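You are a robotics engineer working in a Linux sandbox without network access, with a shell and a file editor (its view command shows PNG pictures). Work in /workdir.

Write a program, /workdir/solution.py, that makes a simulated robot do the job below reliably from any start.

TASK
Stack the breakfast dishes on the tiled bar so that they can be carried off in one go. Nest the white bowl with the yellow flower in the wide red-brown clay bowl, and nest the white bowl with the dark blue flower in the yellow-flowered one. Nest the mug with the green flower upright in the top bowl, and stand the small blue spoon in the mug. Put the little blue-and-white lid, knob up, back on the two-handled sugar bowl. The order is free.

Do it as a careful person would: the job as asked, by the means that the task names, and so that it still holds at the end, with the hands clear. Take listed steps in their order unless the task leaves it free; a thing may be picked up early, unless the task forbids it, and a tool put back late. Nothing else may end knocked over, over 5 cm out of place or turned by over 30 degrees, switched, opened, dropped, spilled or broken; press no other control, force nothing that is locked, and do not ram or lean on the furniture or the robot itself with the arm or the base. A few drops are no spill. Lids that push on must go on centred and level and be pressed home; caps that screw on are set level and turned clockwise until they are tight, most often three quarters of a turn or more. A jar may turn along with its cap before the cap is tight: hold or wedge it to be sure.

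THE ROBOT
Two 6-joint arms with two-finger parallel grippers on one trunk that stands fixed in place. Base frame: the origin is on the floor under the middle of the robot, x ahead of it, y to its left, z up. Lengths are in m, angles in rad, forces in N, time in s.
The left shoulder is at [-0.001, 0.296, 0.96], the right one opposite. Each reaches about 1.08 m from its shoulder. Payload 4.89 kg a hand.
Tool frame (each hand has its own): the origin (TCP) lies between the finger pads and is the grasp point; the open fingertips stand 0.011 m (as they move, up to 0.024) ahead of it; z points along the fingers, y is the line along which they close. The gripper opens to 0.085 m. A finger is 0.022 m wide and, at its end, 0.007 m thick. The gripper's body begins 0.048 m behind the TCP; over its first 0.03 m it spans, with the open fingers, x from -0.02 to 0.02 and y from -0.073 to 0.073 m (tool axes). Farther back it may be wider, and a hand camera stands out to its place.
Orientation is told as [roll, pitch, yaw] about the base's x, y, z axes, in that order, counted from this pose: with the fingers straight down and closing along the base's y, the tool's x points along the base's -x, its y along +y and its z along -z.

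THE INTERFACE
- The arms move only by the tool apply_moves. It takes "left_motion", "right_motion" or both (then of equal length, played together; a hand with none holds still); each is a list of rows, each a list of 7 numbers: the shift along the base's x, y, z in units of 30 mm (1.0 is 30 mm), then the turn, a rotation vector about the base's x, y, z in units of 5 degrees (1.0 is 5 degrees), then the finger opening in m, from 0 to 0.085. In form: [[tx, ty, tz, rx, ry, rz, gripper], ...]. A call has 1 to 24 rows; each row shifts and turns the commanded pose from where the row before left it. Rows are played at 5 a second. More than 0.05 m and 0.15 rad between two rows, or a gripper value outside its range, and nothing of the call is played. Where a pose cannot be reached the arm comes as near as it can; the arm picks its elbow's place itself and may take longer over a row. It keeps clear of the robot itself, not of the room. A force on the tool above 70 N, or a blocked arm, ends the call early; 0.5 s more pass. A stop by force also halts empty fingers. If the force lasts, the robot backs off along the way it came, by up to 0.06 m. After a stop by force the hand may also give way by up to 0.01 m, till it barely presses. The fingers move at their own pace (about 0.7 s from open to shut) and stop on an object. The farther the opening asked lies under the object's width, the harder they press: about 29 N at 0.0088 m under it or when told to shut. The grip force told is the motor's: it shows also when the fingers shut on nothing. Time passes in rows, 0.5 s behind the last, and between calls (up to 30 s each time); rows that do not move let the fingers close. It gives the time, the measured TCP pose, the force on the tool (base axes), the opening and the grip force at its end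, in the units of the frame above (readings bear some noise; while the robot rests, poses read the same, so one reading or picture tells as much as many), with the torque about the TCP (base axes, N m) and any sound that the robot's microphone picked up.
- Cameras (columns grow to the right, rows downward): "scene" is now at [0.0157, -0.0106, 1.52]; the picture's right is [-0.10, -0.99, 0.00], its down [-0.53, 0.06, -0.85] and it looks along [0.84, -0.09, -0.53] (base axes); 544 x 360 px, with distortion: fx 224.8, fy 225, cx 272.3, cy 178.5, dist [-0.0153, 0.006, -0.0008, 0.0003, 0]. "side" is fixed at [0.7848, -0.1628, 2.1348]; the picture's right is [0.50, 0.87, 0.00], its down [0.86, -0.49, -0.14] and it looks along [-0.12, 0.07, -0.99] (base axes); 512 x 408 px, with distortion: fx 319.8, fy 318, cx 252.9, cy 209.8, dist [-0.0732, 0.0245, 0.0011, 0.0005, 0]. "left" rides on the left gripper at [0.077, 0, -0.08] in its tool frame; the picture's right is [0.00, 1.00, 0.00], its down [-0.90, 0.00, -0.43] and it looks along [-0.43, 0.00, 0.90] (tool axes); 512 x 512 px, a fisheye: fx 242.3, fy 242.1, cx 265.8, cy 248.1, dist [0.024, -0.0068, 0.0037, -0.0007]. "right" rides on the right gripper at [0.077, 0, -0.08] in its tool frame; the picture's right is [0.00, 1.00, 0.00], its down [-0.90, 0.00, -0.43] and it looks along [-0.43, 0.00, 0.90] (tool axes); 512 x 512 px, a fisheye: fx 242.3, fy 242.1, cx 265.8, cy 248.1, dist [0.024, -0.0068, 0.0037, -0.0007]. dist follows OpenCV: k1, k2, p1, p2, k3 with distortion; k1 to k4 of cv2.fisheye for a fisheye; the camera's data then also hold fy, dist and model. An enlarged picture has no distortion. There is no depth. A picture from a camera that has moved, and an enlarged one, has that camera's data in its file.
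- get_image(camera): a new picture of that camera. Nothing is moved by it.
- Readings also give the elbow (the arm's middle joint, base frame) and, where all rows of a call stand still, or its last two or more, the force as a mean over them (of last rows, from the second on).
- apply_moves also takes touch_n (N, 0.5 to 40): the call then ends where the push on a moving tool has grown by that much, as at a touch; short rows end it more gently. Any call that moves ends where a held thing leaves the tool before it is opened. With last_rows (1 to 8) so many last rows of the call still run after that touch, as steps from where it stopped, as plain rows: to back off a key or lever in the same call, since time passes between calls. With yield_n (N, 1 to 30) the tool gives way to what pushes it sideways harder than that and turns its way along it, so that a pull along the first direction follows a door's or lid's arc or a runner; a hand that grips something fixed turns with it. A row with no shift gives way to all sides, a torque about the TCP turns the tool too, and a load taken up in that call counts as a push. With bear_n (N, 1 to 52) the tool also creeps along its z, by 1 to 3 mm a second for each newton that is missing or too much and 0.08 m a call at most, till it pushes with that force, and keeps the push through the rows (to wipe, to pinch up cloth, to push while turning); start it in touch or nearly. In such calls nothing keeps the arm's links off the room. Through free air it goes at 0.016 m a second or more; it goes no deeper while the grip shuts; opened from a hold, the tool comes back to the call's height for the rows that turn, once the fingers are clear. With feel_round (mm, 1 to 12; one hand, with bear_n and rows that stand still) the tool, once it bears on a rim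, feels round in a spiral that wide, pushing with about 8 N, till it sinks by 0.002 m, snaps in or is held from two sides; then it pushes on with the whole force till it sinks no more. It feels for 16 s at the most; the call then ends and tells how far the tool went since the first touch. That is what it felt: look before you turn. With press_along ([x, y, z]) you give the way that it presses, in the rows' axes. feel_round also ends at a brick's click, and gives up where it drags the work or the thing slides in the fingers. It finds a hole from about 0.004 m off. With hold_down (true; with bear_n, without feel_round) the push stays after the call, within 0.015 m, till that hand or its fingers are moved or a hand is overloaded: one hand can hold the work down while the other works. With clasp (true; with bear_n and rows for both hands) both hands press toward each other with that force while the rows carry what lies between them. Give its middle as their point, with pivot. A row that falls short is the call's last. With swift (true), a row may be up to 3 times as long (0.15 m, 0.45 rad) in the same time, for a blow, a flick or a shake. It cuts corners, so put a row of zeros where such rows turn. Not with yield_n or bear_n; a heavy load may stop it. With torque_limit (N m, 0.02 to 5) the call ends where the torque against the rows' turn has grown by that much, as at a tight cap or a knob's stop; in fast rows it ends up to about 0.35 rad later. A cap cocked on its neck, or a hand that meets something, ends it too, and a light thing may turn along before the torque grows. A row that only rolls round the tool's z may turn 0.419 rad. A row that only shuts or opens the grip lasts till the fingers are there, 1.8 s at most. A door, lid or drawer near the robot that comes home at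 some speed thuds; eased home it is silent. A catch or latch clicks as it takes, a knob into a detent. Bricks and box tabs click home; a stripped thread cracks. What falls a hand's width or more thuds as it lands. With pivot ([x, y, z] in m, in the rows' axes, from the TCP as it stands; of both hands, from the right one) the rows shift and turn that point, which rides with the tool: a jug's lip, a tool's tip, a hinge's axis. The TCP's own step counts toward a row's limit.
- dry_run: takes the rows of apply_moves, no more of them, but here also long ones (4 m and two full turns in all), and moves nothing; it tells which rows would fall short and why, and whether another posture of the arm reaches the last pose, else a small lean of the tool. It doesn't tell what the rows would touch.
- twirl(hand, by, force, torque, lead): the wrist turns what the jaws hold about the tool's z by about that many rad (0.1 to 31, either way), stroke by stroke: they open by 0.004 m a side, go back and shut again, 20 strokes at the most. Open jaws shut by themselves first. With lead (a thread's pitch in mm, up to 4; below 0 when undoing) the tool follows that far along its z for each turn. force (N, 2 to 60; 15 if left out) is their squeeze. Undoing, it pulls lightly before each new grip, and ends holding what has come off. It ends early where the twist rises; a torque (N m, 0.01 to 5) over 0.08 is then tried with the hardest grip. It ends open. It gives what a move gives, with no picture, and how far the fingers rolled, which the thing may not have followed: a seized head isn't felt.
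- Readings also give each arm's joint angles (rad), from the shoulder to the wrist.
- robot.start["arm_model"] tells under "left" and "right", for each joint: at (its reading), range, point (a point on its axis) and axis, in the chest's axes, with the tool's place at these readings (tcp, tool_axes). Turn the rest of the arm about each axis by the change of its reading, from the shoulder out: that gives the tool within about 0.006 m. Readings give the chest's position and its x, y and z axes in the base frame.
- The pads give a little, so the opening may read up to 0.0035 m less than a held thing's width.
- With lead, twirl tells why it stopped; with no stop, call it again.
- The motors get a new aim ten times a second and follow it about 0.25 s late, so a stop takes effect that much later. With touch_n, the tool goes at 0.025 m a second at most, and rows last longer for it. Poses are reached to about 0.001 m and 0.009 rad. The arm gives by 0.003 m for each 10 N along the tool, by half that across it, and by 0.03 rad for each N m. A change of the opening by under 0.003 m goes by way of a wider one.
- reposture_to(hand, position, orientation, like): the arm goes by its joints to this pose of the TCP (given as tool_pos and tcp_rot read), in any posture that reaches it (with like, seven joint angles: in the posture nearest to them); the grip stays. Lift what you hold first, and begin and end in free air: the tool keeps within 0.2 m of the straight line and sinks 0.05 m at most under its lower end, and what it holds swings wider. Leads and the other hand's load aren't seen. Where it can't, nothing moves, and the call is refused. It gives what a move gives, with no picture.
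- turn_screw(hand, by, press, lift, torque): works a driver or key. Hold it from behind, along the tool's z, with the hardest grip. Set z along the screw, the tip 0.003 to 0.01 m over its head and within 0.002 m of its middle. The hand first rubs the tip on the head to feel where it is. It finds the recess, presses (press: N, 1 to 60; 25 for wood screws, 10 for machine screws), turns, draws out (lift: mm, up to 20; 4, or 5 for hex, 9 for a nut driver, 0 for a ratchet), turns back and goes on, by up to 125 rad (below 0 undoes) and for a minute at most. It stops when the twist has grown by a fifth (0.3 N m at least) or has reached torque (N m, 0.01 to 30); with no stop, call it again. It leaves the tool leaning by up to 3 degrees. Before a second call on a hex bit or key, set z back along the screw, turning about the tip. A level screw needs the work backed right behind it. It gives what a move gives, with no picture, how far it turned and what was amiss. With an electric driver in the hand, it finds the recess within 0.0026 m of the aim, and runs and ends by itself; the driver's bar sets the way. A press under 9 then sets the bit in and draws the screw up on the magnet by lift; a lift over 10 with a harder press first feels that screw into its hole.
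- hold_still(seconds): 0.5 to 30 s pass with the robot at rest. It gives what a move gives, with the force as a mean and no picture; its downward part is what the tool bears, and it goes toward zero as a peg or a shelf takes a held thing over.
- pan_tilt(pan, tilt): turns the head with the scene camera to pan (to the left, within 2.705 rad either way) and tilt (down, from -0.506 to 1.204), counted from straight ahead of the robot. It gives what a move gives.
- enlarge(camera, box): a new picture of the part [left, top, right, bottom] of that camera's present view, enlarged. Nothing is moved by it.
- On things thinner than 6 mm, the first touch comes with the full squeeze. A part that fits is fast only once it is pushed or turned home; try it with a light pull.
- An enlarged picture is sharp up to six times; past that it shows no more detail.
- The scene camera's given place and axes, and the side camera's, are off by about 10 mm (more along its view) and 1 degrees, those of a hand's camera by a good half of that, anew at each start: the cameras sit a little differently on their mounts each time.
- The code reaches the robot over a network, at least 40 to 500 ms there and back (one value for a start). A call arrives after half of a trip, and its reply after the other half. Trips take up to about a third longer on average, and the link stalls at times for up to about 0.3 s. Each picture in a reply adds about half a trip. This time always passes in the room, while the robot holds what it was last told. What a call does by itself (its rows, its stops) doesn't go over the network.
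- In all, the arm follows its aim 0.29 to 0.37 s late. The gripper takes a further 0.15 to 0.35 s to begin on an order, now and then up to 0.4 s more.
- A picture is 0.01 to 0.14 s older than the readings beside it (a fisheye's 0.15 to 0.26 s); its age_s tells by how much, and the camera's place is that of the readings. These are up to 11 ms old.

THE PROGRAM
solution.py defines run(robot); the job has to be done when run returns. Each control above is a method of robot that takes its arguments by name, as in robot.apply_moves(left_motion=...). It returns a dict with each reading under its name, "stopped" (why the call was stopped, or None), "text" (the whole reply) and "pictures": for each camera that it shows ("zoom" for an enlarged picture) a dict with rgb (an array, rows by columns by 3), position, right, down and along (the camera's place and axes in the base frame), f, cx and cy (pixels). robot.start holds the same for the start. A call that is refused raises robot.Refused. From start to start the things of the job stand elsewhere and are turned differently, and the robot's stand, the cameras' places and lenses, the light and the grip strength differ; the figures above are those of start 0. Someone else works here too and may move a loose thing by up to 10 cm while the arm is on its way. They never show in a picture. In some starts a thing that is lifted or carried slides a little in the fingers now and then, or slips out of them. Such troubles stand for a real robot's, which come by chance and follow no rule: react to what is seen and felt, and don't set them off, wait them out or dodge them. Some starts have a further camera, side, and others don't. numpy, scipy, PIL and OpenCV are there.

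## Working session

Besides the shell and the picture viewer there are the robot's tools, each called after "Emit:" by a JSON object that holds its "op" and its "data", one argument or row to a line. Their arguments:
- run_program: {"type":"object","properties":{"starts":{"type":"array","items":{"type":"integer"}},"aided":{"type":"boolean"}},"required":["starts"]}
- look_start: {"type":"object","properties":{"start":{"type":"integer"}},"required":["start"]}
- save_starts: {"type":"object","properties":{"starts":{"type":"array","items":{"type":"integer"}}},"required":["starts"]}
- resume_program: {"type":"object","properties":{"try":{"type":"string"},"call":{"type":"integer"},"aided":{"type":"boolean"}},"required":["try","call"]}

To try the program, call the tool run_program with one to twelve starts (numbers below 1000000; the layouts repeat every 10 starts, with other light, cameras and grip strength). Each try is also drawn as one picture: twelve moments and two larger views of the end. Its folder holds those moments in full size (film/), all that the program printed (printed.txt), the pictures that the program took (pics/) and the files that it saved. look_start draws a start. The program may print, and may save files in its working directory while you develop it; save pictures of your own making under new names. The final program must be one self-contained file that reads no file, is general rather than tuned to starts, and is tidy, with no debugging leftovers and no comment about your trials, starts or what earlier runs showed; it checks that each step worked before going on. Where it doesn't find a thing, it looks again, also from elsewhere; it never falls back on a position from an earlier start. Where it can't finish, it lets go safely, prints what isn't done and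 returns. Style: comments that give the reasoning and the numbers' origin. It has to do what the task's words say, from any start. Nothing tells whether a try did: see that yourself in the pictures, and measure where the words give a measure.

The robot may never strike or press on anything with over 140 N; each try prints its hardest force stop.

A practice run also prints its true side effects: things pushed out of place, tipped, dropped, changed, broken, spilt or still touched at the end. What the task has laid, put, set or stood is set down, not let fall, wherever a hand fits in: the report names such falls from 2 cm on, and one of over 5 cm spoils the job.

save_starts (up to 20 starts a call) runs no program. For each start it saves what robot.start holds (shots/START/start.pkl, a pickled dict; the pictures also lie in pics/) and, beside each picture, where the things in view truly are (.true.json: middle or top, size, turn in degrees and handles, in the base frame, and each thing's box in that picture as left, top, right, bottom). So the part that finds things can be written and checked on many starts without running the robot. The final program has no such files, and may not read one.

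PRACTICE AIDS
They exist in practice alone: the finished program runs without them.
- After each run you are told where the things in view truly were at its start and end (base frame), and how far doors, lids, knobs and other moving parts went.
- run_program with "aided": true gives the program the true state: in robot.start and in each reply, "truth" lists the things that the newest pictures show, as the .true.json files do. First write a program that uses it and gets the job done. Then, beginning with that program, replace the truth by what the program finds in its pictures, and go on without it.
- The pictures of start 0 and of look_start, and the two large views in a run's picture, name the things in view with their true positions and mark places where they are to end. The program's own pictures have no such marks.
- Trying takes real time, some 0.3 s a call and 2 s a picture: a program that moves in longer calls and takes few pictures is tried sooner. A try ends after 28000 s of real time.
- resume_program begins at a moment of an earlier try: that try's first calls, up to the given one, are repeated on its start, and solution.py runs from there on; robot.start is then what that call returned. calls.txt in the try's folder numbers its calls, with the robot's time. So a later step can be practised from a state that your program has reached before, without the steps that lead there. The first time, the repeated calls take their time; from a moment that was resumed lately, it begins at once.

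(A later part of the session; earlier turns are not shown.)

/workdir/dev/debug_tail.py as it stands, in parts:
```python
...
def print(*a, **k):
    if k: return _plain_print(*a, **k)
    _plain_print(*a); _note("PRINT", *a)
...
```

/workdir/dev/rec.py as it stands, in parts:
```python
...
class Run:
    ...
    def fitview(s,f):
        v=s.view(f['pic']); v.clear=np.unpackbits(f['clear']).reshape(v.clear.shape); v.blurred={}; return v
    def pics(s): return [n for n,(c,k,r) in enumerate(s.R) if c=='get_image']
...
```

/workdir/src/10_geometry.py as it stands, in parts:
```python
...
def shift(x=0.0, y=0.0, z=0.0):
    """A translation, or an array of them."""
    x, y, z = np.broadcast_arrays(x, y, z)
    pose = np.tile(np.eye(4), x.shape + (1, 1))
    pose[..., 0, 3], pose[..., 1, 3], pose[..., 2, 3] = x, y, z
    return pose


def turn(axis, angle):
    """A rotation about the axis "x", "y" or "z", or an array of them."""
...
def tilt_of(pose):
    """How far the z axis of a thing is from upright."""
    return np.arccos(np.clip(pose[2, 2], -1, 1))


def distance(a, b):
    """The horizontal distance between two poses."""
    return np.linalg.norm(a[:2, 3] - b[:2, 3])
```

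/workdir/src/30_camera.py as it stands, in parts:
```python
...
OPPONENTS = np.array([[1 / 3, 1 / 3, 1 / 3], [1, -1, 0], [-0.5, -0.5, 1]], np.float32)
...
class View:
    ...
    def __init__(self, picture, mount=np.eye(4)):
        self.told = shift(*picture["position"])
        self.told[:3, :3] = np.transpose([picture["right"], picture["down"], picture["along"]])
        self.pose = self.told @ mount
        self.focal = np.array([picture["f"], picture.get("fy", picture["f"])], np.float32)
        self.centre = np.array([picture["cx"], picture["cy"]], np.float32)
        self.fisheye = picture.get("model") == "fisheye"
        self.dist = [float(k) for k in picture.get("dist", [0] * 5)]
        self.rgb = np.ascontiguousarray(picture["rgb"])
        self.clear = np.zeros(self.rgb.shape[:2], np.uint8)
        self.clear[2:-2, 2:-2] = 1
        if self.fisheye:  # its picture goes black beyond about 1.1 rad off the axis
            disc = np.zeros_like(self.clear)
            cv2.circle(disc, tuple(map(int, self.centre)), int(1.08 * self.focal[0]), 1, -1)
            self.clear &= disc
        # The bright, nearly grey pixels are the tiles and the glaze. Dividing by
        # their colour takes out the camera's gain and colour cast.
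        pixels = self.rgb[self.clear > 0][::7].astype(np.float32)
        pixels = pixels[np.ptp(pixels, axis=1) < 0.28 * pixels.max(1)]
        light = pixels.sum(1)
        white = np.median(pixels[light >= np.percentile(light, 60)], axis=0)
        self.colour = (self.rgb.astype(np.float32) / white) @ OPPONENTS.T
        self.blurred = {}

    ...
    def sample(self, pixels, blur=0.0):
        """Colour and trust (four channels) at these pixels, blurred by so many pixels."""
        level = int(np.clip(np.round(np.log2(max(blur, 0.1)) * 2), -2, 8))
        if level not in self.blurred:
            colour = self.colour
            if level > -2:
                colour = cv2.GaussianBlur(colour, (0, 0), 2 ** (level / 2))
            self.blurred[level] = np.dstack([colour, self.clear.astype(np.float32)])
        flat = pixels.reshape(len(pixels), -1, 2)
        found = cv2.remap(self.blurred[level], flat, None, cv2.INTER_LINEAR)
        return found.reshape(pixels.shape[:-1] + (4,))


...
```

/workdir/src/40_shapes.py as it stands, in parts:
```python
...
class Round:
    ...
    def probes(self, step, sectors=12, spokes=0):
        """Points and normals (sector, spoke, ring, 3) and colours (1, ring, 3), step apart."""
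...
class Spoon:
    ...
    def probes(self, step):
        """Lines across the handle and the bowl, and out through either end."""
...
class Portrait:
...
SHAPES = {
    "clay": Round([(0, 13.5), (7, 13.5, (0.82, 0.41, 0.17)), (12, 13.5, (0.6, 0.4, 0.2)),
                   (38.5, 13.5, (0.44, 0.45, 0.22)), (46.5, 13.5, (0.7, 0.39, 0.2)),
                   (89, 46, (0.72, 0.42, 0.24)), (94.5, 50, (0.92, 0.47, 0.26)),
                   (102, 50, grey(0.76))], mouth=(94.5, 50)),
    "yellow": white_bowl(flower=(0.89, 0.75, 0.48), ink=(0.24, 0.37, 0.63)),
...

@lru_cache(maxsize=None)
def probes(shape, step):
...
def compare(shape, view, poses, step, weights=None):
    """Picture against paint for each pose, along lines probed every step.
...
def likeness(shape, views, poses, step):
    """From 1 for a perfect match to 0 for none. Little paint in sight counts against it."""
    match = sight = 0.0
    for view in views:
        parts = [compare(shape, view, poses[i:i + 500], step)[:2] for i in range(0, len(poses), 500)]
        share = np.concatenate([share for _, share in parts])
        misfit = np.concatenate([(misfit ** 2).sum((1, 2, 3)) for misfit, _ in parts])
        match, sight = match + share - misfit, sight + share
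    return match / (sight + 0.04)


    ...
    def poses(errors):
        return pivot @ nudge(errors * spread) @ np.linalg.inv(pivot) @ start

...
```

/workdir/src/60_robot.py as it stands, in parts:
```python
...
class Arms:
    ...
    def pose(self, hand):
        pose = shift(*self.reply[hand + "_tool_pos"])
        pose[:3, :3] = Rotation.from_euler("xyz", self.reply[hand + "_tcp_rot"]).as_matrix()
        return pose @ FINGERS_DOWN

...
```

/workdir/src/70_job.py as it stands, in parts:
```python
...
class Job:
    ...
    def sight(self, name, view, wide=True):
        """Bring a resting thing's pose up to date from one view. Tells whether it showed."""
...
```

View /tmp/a.png

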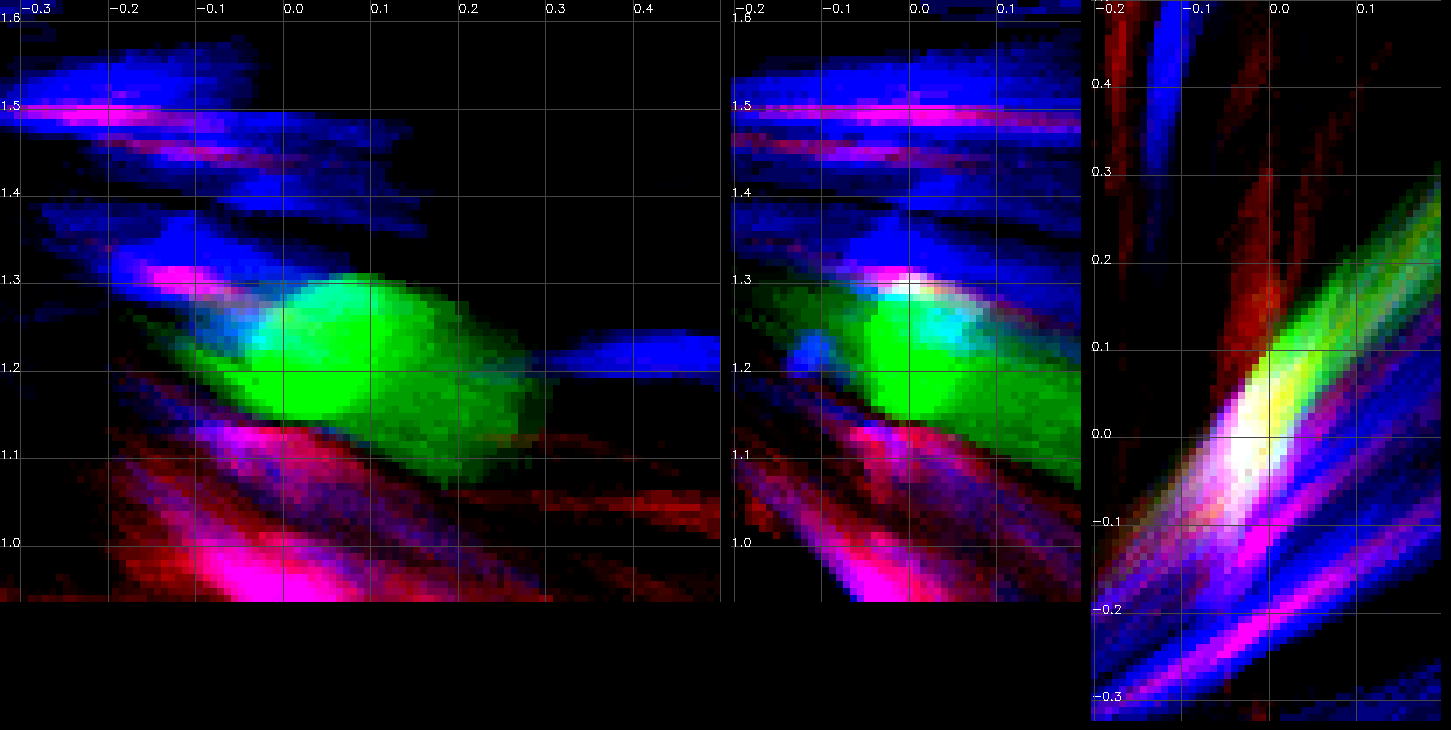

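```bash
cd /workdir && python - <<'EOF'
p='src/30_camera.py'; s=open(p).read()
old=s[s.index("        if level not in self.blurred:"):s.index("        flat = pixels.reshape(len(pixels), -1, 2)")]
new='''        if self.blurred is None or self.blurred[0] != level:
            colour = self.colour
            if level > -2:
                colour = cv2.GaussianBlur(colour, (0, 0), 2 ** (level / 2))
            self.blurred = level, np.dstack([colour, self.clear.astype(np.float32)])
'''
s=s.replace(old,new).replace("self.blurred = {}","self.blurred = None").replace("self.blurred[level], flat","self.blurred[1], flat")
open(p,'w').write(s)
p='src/40_shapes.py'; s=open(p).read()
old=s[s.index("    match = sight = 0.0\n"):s.index("    return match / (sight + 0.04)")]
new='''    match, sight = np.zeros((2, len(poses)))
    for view, first in product(views, range(0, len(poses), 200)):
        misfit, share, _ = compare(shape, view, poses[first:first + 200], step)
        match[first:first + 200] += share - (misfit ** 2).sum((1, 2, 3))
        sight[first:first + 200] += share
'''
s=s.replace(old,new).replace("@lru_cache(maxsize=None)","@lru_cache(maxsize=32)")
open(p,'w').write(s)
EOF
sed -i 's/v.blurred={}/v.blurred=None/' dev/rec.py
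cat >> dev/rec.py <<'EOF'
MID = dict(clay=.025, yellow=.029, blue=.029, mug=.004, sugar=.045, lid=.034, spoon=.002)
NAMES = dict(clay="clay bowl", yellow="talavera bowl", blue="talavera bowl", mug="talavera mug", sugar="sugar bowl", lid="sugar bowl lid", spoon="enamel spoon")
def true_pose(name,near,truth):
    """upright true pose nearest to 'near', and its tilt"""
    p=(near@shift(z=MID[name]))[:3,3]; key='top' if name=='mug' else 'centre'
    T=[t for t in truth if t['name']==NAMES[name] and key in t]
    if not T: return None,None
    t=min(T,key=lambda t:np.linalg.norm(p-t[key]))
    t2=min([t for t in truth if t['name']==NAMES[name] and 'tilt' in t] or [dict(tilt=0,centre=p)],key=lambda t:np.linalg.norm(p-t['centre']))
    return shift(*t[key])@shift(z=-MID[name])@turn('z',np.radians(t['yaw'])),t2['tilt']
def err(name,pose,truth):
    p=(pose@shift(z=MID[name]))[:3,3]; T,tilt=true_pose(name,pose,truth)
    return f"{np.round((p-(T@shift(z=MID[name]))[:3,3])*1e3,1)} tilt {np.degrees(tilt_of(pose)):.1f}/{tilt}"
EOF
cat > dev/learn.py <<'EOF'
from rec import *
cv2.setNumThreads(1)
RUNS=[os.path.basename(d) for d in sorted(glob.glob('/workdir/runs/008_start3[0-8]'))]
for name in sys.argv[1:]:
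    sh=SHAPES[name]; D=[]
    for run in RUNS:
        r=Run(run); first=None; pics=set()
        for f in r.F:
            if f['name']==name and f['caller']=='sight':
                v=r.fitview(f); T,tilt=true_pose(name,f['pose'],v.truth)
                if T is None or tilt>1 or distance(T,f['pose'])>.005 or f['like']<.35 or len(pics)>=4: continue
                if first is None: first=T
                pics.add(f['pic']); D.append((v,T,1.))
        if first is None: continue
        c=[]
        for n in r.pics()[:12]:
            v=r.view(n); T,tilt=true_pose(name,first,v.truth)
            if v.cam=='scene' or T is None or distance(T,first)>.11: continue
            d=np.linalg.norm(T[:3,3]-v.pose[:3,3])
            if compare(sh,v,T[None],.002)[1][0]>.15 and d<.55: c.append((d,n,v,T))
        D+=[(v,T,.7) for d,n,v,T in sorted(c,key=lambda x:x[0])[:2]]
    inv=np.linalg.inv(OPPONENTS); C0=sh.corners.copy()
    def score():
        probes.cache_clear()
        return sum(w*likeness(sh,[v],T[None],.0013)[0] for v,T,w in D)/sum(d[2] for d in D)-1e-4*(((sh.corners-C0)*1e3)**2).sum()
    best=score(); print(name,len(D),best)
    for st in(1,1,.5,.5,.25):
        for A,unit in((sh.corners,.001),(sh.paint,.1)):
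            for i in np.ndindex(A.shape):
                if A is sh.corners and i==(0,0) and A[i]==0: continue
                for sg in(1,-1):
                    o=A[i]; A[i]=o+sg*st*unit*(.5 if A is sh.paint and i[1] else 1); s=score()
                    if s>best: best=s; break
                    A[i]=o
        print(round(best,3),end=' ',flush=True)
    print('\n',name,[(round(r*1e3,1),round(z*1e3,1),tuple(round(float(x),2) for x in inv@c)) for (r,z),c in zip(sh.corners.tolist(),np.vstack([[0,0,0],sh.paint]))],flush=True)
EOF
cd dev; export OMP_NUM_THREADS=1 OPENBLAS_NUM_THREADS=1; (python learn.py mug yellow clay > /tmp/l1.txt 2>&1 &  python learn.py lid blue sugar > /tmp/l2.txt 2>&1; wait); cat /tmp/l1.txt /tmp/l2.txt
```

```text
mug 40 0.41581216583027975
0.541 0.56 0.579 0.594 0.601 
 mug [(19.5, 4.2, (0.0, 0.0, 0.0)), (28.5, 6.0, (0.57, 0.57, 0.57)), (33.0, 6.0, (0.52, 0.52, 0.51)), (34.8, 30.0, (0.73, 0.72, 0.7)), (34.0, 60.5, (0.79, 0.75, 0.73)), (36.5, 90.5, (0.85, 0.8, 0.76)), (38.5, 90.5, (1.11, 1.09, 1.06)), (39.5, 87.0, (1.02, 0.91, 0.85)), (40.5, 82.7, (0.75, 0.45, 0.33)), (41.0, 80.0, (0.67, 0.6, 0.48)), (40.8, 75.0, (0.67, 0.7, 0.57)), (39.5, 65.2, (0.8, 0.84, 0.71)), (35.8, 15.8, (0.77, 0.81, 0.65)), (37.8, 10.3, (0.88, 0.83, 0.68)), (39.2, 6.5, (0.68, 0.56, 0.46)), (35.5, -0.2, (0.62, 0.51, 0.43))]
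yellow 54 0.7265217990455612
0.761 0.767 0.768 0.77 0.772 
 yellow [(0.0, 16.2, (0.0, 0.0, 0.0)), (5.2, 15.8, (0.07, 0.19, 0.46)), (11.0, 16.0, (0.92, 0.91, 0.88)), (31.8, 16.0, (0.9, 0.76, 0.53)), (36.5, 16.0, (0.93, 0.91, 0.92)), (42.3, 20.0, (0.91, 0.94, 1.0)), (44.5, 24.0, (0.62, 0.66, 0.8)), (47.5, 28.7, (1.01, 1.01, 1.06)), (70.8, 50.0, (1.03, 1.01, 1.02)), (75.2, 54.2, (1.08, 1.08, 1.13)), (78.2, 57.7, (0.3, 0.36, 0.65)), (79.0, 58.0, (0.79, 0.8, 0.96))]
clay 36 0.6438282476470665
0.677 0.68 0.682 0.683 0.686 
 clay [(0.0, 14.0, (0.0, 0.0, 0.0)), (7.8, 13.8, (0.78, 0.44, 0.18)), (12.5, 13.5, (0.64, 0.43, 0.21)), (38.5, 14.5, (0.5, 0.42, 0.19)), (46.5, 13.8, (0.73, 0.42, 0.23)), (88.0, 48.5, (0.72, 0.42, 0.24)), (94.5, 49.8, (0.91, 0.48, 0.26)), (102.2, 49.8, (0.73, 0.78, 0.78))]
lid 40 0.5557339355547992
0.604 0.624 0.633 0.637 0.641 
 lid [(0.0, 64.5, (0.0, 0.0, 0.0)), (13.5, 66.0, (0.97, 0.97, 0.98)), (17.5, 60.5, (0.99, 0.99, 1.01)), (10.0, 53.5, (0.84, 0.84, 0.85)), (9.5, 49.5, (0.9, 0.9, 0.91)), (19.3, 47.5, (1.27, 1.27, 1.22)), (20.7, 44.8, (0.48, 0.51, 0.68)), (31.5, 41.5, (1.0, 1.01, 1.05)), (32.6, 38.0, (0.51, 0.51, 0.58)), (36.8, 35.4, (1.17, 1.17, 1.17)), (46.0, 17.5, (0.43, 0.43, 0.55)), (47.2, 12.5, (0.93, 0.93, 0.98)), (46.8, 8.9, (0.52, 0.52, 0.64)), (45.2, 7.2, (0.72, 0.72, 0.8))]
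blue 50 0.6650925075642209
0.706 0.718 0.724 0.726 0.729 
 blue [(0.0, 15.0, (0.0, 0.0, 0.0)), (4.9, 15.2, (0.14, 0.15, 0.34)), (12.2, 15.8, (0.9, 0.9, 0.91)), (31.8, 15.8, (0.48, 0.48, 0.54)), (36.8, 16.0, (0.92, 0.92, 0.92)), (42.8, 19.5, (0.98, 0.98, 0.97)), (45.3, 22.2, (0.63, 0.63, 0.69)), (50.2, 26.4, (1.05, 1.05, 1.05)), (70.5, 48.3, (0.94, 0.94, 0.96)), (75.5, 53.7, (1.1, 1.1, 1.1)), (78.2, 57.7, (0.24, 0.25, 0.44)), (79.0, 58.0, (1.06, 1.06, 1.1))]
sugar 27 0.5893571947437273
0.66 0.666 0.671 0.672 0.677 
 sugar [(43.5, 67.8, (0.0, 0.0, 0.0)), (45.5, 89.5, (1.4, 1.39, 1.29)), (48.2, 88.0, (1.5, 1.49, 1.39)), (48.6, 87.8, (1.4, 1.34, 1.23)), (52.2, 78.0, (0.56, 0.58, 0.77)), (53.7, 73.8, (0.2, 0.2, 0.41)), (54.0, 70.5, (0.87, 0.87, 0.95)), (56.5, 66.0, (0.55, 0.54, 0.59)), (61.5, 55.2, (0.92, 0.92, 0.93)), (56.5, 29.5, (0.62, 0.63, 0.66)), (54.5, 23.0, (0.72, 0.72, 0.74)), (48.0, 10.5, (0.68, 0.68, 0.7))]
```

```bash
cd /workdir && ls -la . src dev && cat build.sh && wc -l src/*.py && cat src/00_head.py src/10_geometry.py src/20_arm.py
```

```text
.:
total 108
drwxr-xr-x  8 agent agent  4096 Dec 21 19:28 .
drwxr-xr-x 22 root  root   4096 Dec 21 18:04 ..
-rwxr-xr-x  1 agent agent   188 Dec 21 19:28 build.sh
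drwxr-xr-x  2 agent agent  4096 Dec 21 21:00 dev
-rw-r--r--  1 agent agent   540 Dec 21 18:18 lay.py
drwxr-xr-x  2 agent agent  4096 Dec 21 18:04 pics
drwxr-xr-x 31 agent agent  4096 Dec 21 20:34 runs
drwxr-xr-x 22 agent agent  4096 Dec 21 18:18 shots
-rw-r--r--  1 agent agent 65987 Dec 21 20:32 solution.py
drwxr-xr-x  2 agent agent  4096 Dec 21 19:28 src
drwxr-xr-x  3 agent agent  4096 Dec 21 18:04 start0

dev:
total 76
drwxr-xr-x 2 agent agent 4096 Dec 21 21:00 .
drwxr-xr-x 8 agent agent 4096 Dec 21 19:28 ..
-rw-r--r-- 1 agent agent 1452 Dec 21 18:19 base0.py
-rw-r--r-- 1 agent agent 3250 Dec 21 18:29 calib_sift.py
-rw-r--r-- 1 agent agent 3130 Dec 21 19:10 data.py
-rw-r--r-- 1 agent agent 3380 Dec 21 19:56 debug_tail.py
-rw-r--r-- 1 agent agent 1859 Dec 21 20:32 exp_spoon.py
-rw-r--r-- 1 agent agent 1921 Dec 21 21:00 learn.py
-rw-r--r-- 1 agent agent 3307 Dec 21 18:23 lib0.py
-rw-r--r-- 1 agent agent  293 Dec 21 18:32 m0.pkl
-rw-r--r-- 1 agent agent  651 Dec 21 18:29 mont.py
-rw-r--r-- 1 agent agent 3433 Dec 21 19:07 mounts.pkl
-rw-r--r-- 1 agent agent  982 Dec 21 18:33 ov.py
-rw-r--r-- 1 agent agent 1463 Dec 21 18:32 prof.py
-rw-r--r-- 1 agent agent 2710 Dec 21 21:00 rec.py
-rw-r--r-- 1 agent agent  434 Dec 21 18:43 show.py
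-rw-r--r-- 1 agent agent 1717 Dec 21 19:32 t.py
-rw-r--r-- 1 agent agent 1882 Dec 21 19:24 t2.py
-rw-r--r-- 1 agent agent 1757 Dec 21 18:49 unwrap.py

src:
total 88
drwxr-xr-x 2 agent agent  4096 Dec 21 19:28 .
drwxr-xr-x 8 agent agent  4096 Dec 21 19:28 ..
-rw-r--r-- 1 agent agent   265 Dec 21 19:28 00_head.py
-rw-r--r-- 1 agent agent  2633 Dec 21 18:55 10_geometry.py
-rw-r--r-- 1 agent agent  2510 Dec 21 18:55 20_arm.py
-rw-r--r-- 1 agent agent  8233 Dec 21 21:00 30_camera.py
-rw-r--r-- 1 agent agent 18080 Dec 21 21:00 40_shapes.py
-rw-r--r-- 1 agent agent  8420 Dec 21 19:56 50_room.py
-rw-r--r-- 1 agent agent  3922 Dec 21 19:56 60_robot.py
-rw-r--r-- 1 agent agent 16653 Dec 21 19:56 70_job.py
#!/bin/bash
cd /workdir
cat src/*.py > solution.py
[ "$1" = dev ] && cat dev/debug_tail.py >> solution.py
python -c "import ast;ast.parse(open('solution.py').read())" && wc -l solution.py
   10 src/00_head.py
   74 src/10_geometry.py
   48 src/20_arm.py
  160 src/30_camera.py
  352 src/40_shapes.py
  152 src/50_room.py
   90 src/60_robot.py
  318 src/70_job.py
 1204 total
from functools import lru_cache
from itertools import combinations, product
from typing import NamedTuple

import cv2
import numpy as np
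from scipy.optimize import least_squares
from scipy.spatial.distance import cdist
from scipy.spatial.transform import Rotation

# ---------------------------------------------------------------------------
# Poses (4 x 4 matrices in the base frame; metres and radians throughout)
# ---------------------------------------------------------------------------

UP = np.array([0.0, 0.0, 1.0])
FINGERS_DOWN = np.diag([-1.0, 1.0, -1.0, 1.0])  # the tool at roll = pitch = yaw = 0


def shift(x=0.0, y=0.0, z=0.0):
    """A translation, or an array of them."""
    x, y, z = np.broadcast_arrays(x, y, z)
    pose = np.tile(np.eye(4), x.shape + (1, 1))
    pose[..., 0, 3], pose[..., 1, 3], pose[..., 2, 3] = x, y, z
    return pose


def turn(axis, angle):
    """A rotation about the axis "x", "y" or "z", or an array of them."""
    i, j = {"x": (1, 2), "y": (2, 0), "z": (0, 1)}[axis]
    pose = np.tile(np.eye(4), np.shape(angle) + (1, 1))
    pose[..., i, i] = pose[..., j, j] = np.cos(angle)
    pose[..., j, i] = np.sin(angle)
    pose[..., i, j] = -np.sin(angle)
    return pose


def nudge(step):
    """The pose of a shift (first three numbers) and a rotation vector (last three)."""
    step = np.asarray(step, float)
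    pose = shift(step[..., 0], step[..., 1], step[..., 2])
    pose[..., :3, :3] = Rotation.from_rotvec(step[..., 3:].copy()).as_matrix()
    return pose


def step_between(a, b):
    """The shift and the rotation vector, in base axes, that lead from pose a to pose b."""
    rotation = b[..., :3, :3] @ np.swapaxes(a[..., :3, :3], -1, -2)
    return np.concatenate([b[..., :3, 3] - a[..., :3, 3],
                           Rotation.from_matrix(rotation).as_rotvec()], -1)


def stepped(pose, step):
    """The pose after such a step: the inverse of step_between."""
    change = nudge(step)
    result = change @ pose
    result[..., :3, 3] = pose[..., :3, 3] + change[..., :3, 3]
    return result


def line(a, b, count):
    """Evenly spaced poses from a to b, both included."""
    return stepped(a, np.linspace(0, 1, count)[:, None] * step_between(a, b))


def transform(pose, points):
    """Points (n, 3) of a pose's own frame, told in the base frame."""
    return points @ np.swapaxes(pose[..., :3, :3], -1, -2) + pose[..., None, :3, 3]


def leaning(place, azimuth, lean=0.0, roll=0.0):
    """The tool at a place, its fingers leaning from straight down toward the azimuth."""
    return shift(*place) @ turn("z", azimuth) @ turn("y", -lean) @ turn("z", roll) @ FINGERS_DOWN


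def tilt_of(pose):
    """How far the z axis of a thing is from upright."""
    return np.arccos(np.clip(pose[2, 2], -1, 1))


def distance(a, b):
    """The horizontal distance between two poses."""
    return np.linalg.norm(a[:2, 3] - b[:2, 3])


# ---------------------------------------------------------------------------
# The arms
# ---------------------------------------------------------------------------

HANDS = ("left", "right")

# The right arm as robot.start["arm_model"] gives it; the left one is its mirror image.
SHOULDER = np.array([0.06, -0.42, 0.96])
UPPER_ARM, FOREARM, WRIST_SIDE, WRIST_AHEAD, WRIST_TO_TCP = 0.425, 0.392, 0.134, 0.1, 0.242
MIRROR = np.diag([1.0, -1.0, 1.0, 1.0])
# The joints' ranges, drawn in so that the elbow stays bent and the middle wrist
# joint stays 20 degrees off the line-up in which the wrist locks.
JOINT_LOW = np.array([-2.0, -1.5, 0.25, -1.05, 0.35, -3.0])
JOINT_HIGH = np.array([2.0, 1.8, 2.6, 4.6, 2.79, 3.0])


def joints_for(hand, tool):
    """The six joint angles that give a tool pose with the elbow up; NaN if out of reach."""
    if hand == "left":
        tool = MIRROR @ tool @ MIRROR
    x, y, z = np.moveaxis(tool[..., :3, 3] - WRIST_TO_TCP * tool[..., :3, 2] - SHOULDER, -1, 0)
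    with np.errstate(invalid="ignore"):
        out = np.sqrt(x * x + y * y - WRIST_SIDE ** 2)
        pan = np.arctan2(y, x) - np.arctan2(WRIST_SIDE, out)
        m = turn("z", -pan) @ tool @ FINGERS_DOWN
        pitch = np.arctan2(m[..., 0, 2], m[..., 2, 2])
        out, z = out - WRIST_AHEAD * np.cos(pitch), z + WRIST_AHEAD * np.sin(pitch)
        elbow = np.arccos((out * out + z * z - UPPER_ARM ** 2 - FOREARM ** 2)
                          / (2 * UPPER_ARM * FOREARM))
        lift = np.arctan2(out, z) - np.arctan2(FOREARM * np.sin(elbow),
                                               UPPER_ARM + FOREARM * np.cos(elbow))
        return np.stack([pan, lift, elbow, lift + elbow - pitch,
                         np.arccos(np.clip(-m[..., 1, 2], -1, 1)),
                         -np.arctan2(m[..., 1, 0], m[..., 1, 1])], -1)


def links_for(hand, joints):
    """The frames of the elbow, the forearm's end, the wrist and the tool."""
    pan, lift, elbow, wrist1, wrist2, wrist3 = np.moveaxis(joints, -1, 0)
    at_elbow = shift(*SHOULDER) @ turn("z", pan) @ turn("y", lift) @ shift(z=UPPER_ARM)
    at_end = at_elbow @ turn("y", elbow) @ shift(z=FOREARM)
    at_wrist = at_end @ turn("y", -wrist1) @ shift(y=WRIST_SIDE)
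    tool = (at_wrist @ shift(x=WRIST_AHEAD) @ turn("x", np.pi / 2 - wrist2) @ turn("z", -wrist3)
            @ FINGERS_DOWN @ shift(z=WRIST_TO_TCP))
    frames = [at_elbow, at_end, at_wrist, tool]
    return [MIRROR @ f @ MIRROR for f in frames] if hand == "left" else frames
```

```bash
cd /workdir && cat src/30_camera.py
```

```text
# ---------------------------------------------------------------------------
# Cameras
# ---------------------------------------------------------------------------

BAR = 0.94  # height of the bar's tiles over the floor
# Where things are looked for: all of the bar that either hand can reach.
SEARCH_X, SEARCH_Y = (0.30, 1.16), (-0.62, 0.90)

# White-balanced RGB to brightness, red against green, and blue against yellow.
OPPONENTS = np.array([[1 / 3, 1 / 3, 1 / 3], [1, -1, 0], [-0.5, -0.5, 1]], np.float32)


def grid(xs, ys, z):
    """A level grid of points, shaped (len(xs), len(ys), 3)."""
    return np.stack(np.broadcast_arrays(xs[:, None], ys[None, :], z), -1)


def fingertip(opening):
    """How far the tips stand ahead of the TCP: 11 mm wide open, 24 mm shut, on an arc."""
    return np.interp(opening, [0.0, 0.03, 0.06, 0.085], [0.024, 0.0235, 0.019, 0.011])


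class View:
    """One picture, its camera, and which of its pixels may be trusted."""

    def __init__(self, picture, mount=np.eye(4)):
        self.told = shift(*picture["position"])
        self.told[:3, :3] = np.transpose([picture["right"], picture["down"], picture["along"]])
        self.pose = self.told @ mount
        self.focal = np.array([picture["f"], picture.get("fy", picture["f"])], np.float32)
        self.centre = np.array([picture["cx"], picture["cy"]], np.float32)
        self.fisheye = picture.get("model") == "fisheye"
        self.dist = [float(k) for k in picture.get("dist", [0] * 5)]
        self.rgb = np.ascontiguousarray(picture["rgb"])
        self.clear = np.zeros(self.rgb.shape[:2], np.uint8)
        self.clear[2:-2, 2:-2] = 1
        if self.fisheye:  # its picture goes black beyond about 1.1 rad off the axis
            disc = np.zeros_like(self.clear)
            cv2.circle(disc, tuple(map(int, self.centre)), int(1.08 * self.focal[0]), 1, -1)
            self.clear &= disc
        # The bright, nearly grey pixels are the tiles and the glaze. Dividing by
        # their colour takes out the camera's gain and colour cast.
        pixels = self.rgb[self.clear > 0][::7].astype(np.float32)
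        pixels = pixels[np.ptp(pixels, axis=1) < 0.28 * pixels.max(1)]
        light = pixels.sum(1)
        white = np.median(pixels[light >= np.percentile(light, 60)], axis=0)
        self.colour = (self.rgb.astype(np.float32) / white) @ OPPONENTS.T
        self.blurred = None

    def pixels_of(self, local):
        """Where points given in the camera's own frame lie in the picture."""
        x, y, z = np.moveaxis(local, -1, 0)
        k = self.dist
        if self.fisheye:
            r = np.sqrt(x * x + y * y) + 1e-9
            angle = np.minimum(np.arctan2(r, z), 1.5)
            a2 = angle * angle
            scale = angle * (1 + a2 * (k[0] + a2 * (k[1] + a2 * (k[2] + a2 * k[3])))) / r
            u, v = x * scale, y * scale
        else:
            x, y = (np.clip(c / np.maximum(z, 1e-4), -2, 2) for c in (x, y))
            r2 = x * x + y * y
            scale = 1 + r2 * (k[0] + r2 * (k[1] + r2 * k[4]))
            u = x * scale + 2 * k[2] * x * y + k[3] * (r2 + 2 * x * x)
            v = y * scale + 2 * k[3] * x * y + k[2] * (r2 + 2 * y * y)
        return (np.stack([u, v], -1) * self.focal + self.centre).astype(np.float32)

    def project(self, points):
        return self.pixels_of((points - self.pose[:3, 3]) @ self.pose[:3, :3])

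    def hide(self, points):
        """Distrust the pixels that a convex body with these corners covers."""
        cv2.fillConvexPoly(self.clear, cv2.convexHull(np.int32(self.project(points))), 0)
        self.blurred = None

    def hide_fingers(self, tool, opening):
        """Distrust the pads, the links that flare out behind them and the gripper's body."""
        gap, tip = opening / 2, fingertip(opening)
        pad = [(gap - 0.001, tip + 0.001), (gap + 0.009, tip + 0.001),
               (gap + 0.017, tip - 0.04), (gap - 0.001, tip - 0.04)]
        links = [(gap - 0.001, tip - 0.038), (gap + 0.024, tip - 0.038),
                 (0.085, -0.065), (0.03, -0.08), (0.0, -0.065)]
        body = [(-0.045, -0.05), (0.045, -0.05), (0.06, -0.085), (-0.06, -0.085)]
        for outline, half_width in ((pad, 0.012), (links, 0.02), (body, 0.03)):
            for side in (-1, 1):
                self.hide(transform(tool, np.array(
                    [(x, side * y, z) for y, z in outline for x in (-half_width, half_width)])))

    def sample(self, pixels, blur=0.0):
        """Colour and trust (four channels) at these pixels, blurred by so many pixels."""
        level = int(np.clip(np.round(np.log2(max(blur, 0.1)) * 2), -2, 8))
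        if self.blurred is None or self.blurred[0] != level:
            colour = self.colour
            if level > -2:
                colour = cv2.GaussianBlur(colour, (0, 0), 2 ** (level / 2))
            self.blurred = level, np.dstack([colour, self.clear.astype(np.float32)])
        flat = pixels.reshape(len(pixels), -1, 2)
        found = cv2.remap(self.blurred[1], flat, None, cv2.INTER_LINEAR)
        return found.reshape(pixels.shape[:-1] + (4,))


def landmarks(view):
    """SIFT features of a view, as base-frame directions' ground points and descriptors.

    The picture is first laid flat on a plane at the dishes' middle height, 1 mm to
    the pixel, so that a painted petal looks alike from every side.
    """
    xs, ys = np.arange(*SEARCH_X, 0.001), np.arange(*SEARCH_Y, 0.001)
    pixels = view.project(grid(xs, ys, BAR + 0.02))
    flat = cv2.cvtColor(cv2.remap(view.rgb, pixels, None, cv2.INTER_CUBIC), cv2.COLOR_RGB2GRAY)
    trusted = cv2.remap(cv2.erode(view.clear, np.ones((15, 15))), pixels, None, cv2.INTER_NEAREST)
    sift = cv2.SIFT_create(nfeatures=1500, contrastThreshold=0.015)
    keys = list({key.pt: key for key in sift.detect(flat, trusted)}.values())
    for key in keys:
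        key.angle = 0  # all the flat pictures lie the same way round
    keys, descriptors = sift.compute(flat, keys)
    if len(keys) < 2:
        return np.zeros((0, 3)), np.zeros((0, 128))
    column, row = (np.array([key.pt for key in keys]) - 0.25).T  # SIFT's quarter-pixel offset
    return np.c_[xs[0] + 0.001 * row, ys[0] + 0.001 * column, 0 * row + BAR + 0.02], descriptors


def calibrate(views):
    """How a hand's camera really sits on its mount, and how well that is known (in m).

    The told mount is off by some 5 mm and 0.5 degrees, more than the lid's play.
    With the true one, rays to the same landmark from any two views meet.
    """
    marks = [landmarks(view) for view in views]
    pairs = []
    for i, j in combinations(range(len(views)), 2):
        (at_i, look_i), (at_j, look_j) = marks[i], marks[j]
        if min(len(at_i), len(at_j)) < 2:
            continue
        unlike = cdist(look_i, look_j) + 1e4 * (cdist(at_i, at_j) > 0.05)
        best, (first, second) = unlike.argmin(1), np.sort(unlike, 1)[:, :2].T
        sure = (first < np.minimum(0.8 * second, 250)) & (unlike.argmin(0)[best] == range(len(best)))
        ends = [(views[k].told, transform(np.linalg.inv(views[k].pose), at))
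                for k, at in ((i, at_i[sure]), (j, at_j[best[sure]]))]
        pairs.append([(told, ray / np.linalg.norm(ray, axis=1)[:, None]) for told, ray in ends])

    def misses(step):
        """By how many pixels each pair of rays misses, and a weak pull to the told mount."""
        parts = [step / [0.02, 0.02, 0.02, 0.04, 0.04, 0.04]]
        for (told_a, ray_a), (told_b, ray_b) in pairs:
            a, b = told_a @ nudge(step), told_b @ nudge(step)
            ray_a, ray_b = ray_a @ a[:3, :3].T, ray_b @ b[:3, :3].T
            base = b[:3, 3] - a[:3, 3]
            size = np.linalg.norm(np.c_[np.cross(ray_a, base), np.cross(ray_b, base)], axis=1)
            parts.append(views[0].focal[0] * (np.cross(ray_a, ray_b) @ base) / size)
        return np.concatenate(parts)

    step = np.zeros(6)
    for tolerance in (3.0, 1.0, 0.4):  # pixels; wrong matches count for less each round
        fit = least_squares(misses, step, loss="cauchy", f_scale=tolerance, x_scale=0.005)
        step = fit.x
    variance = 0.3 ** 2 * np.diag(np.linalg.inv(fit.jac.T @ fit.jac))  # SIFT is good to 0.3 px
    return nudge(step), np.sqrt(variance[:3].sum())
```

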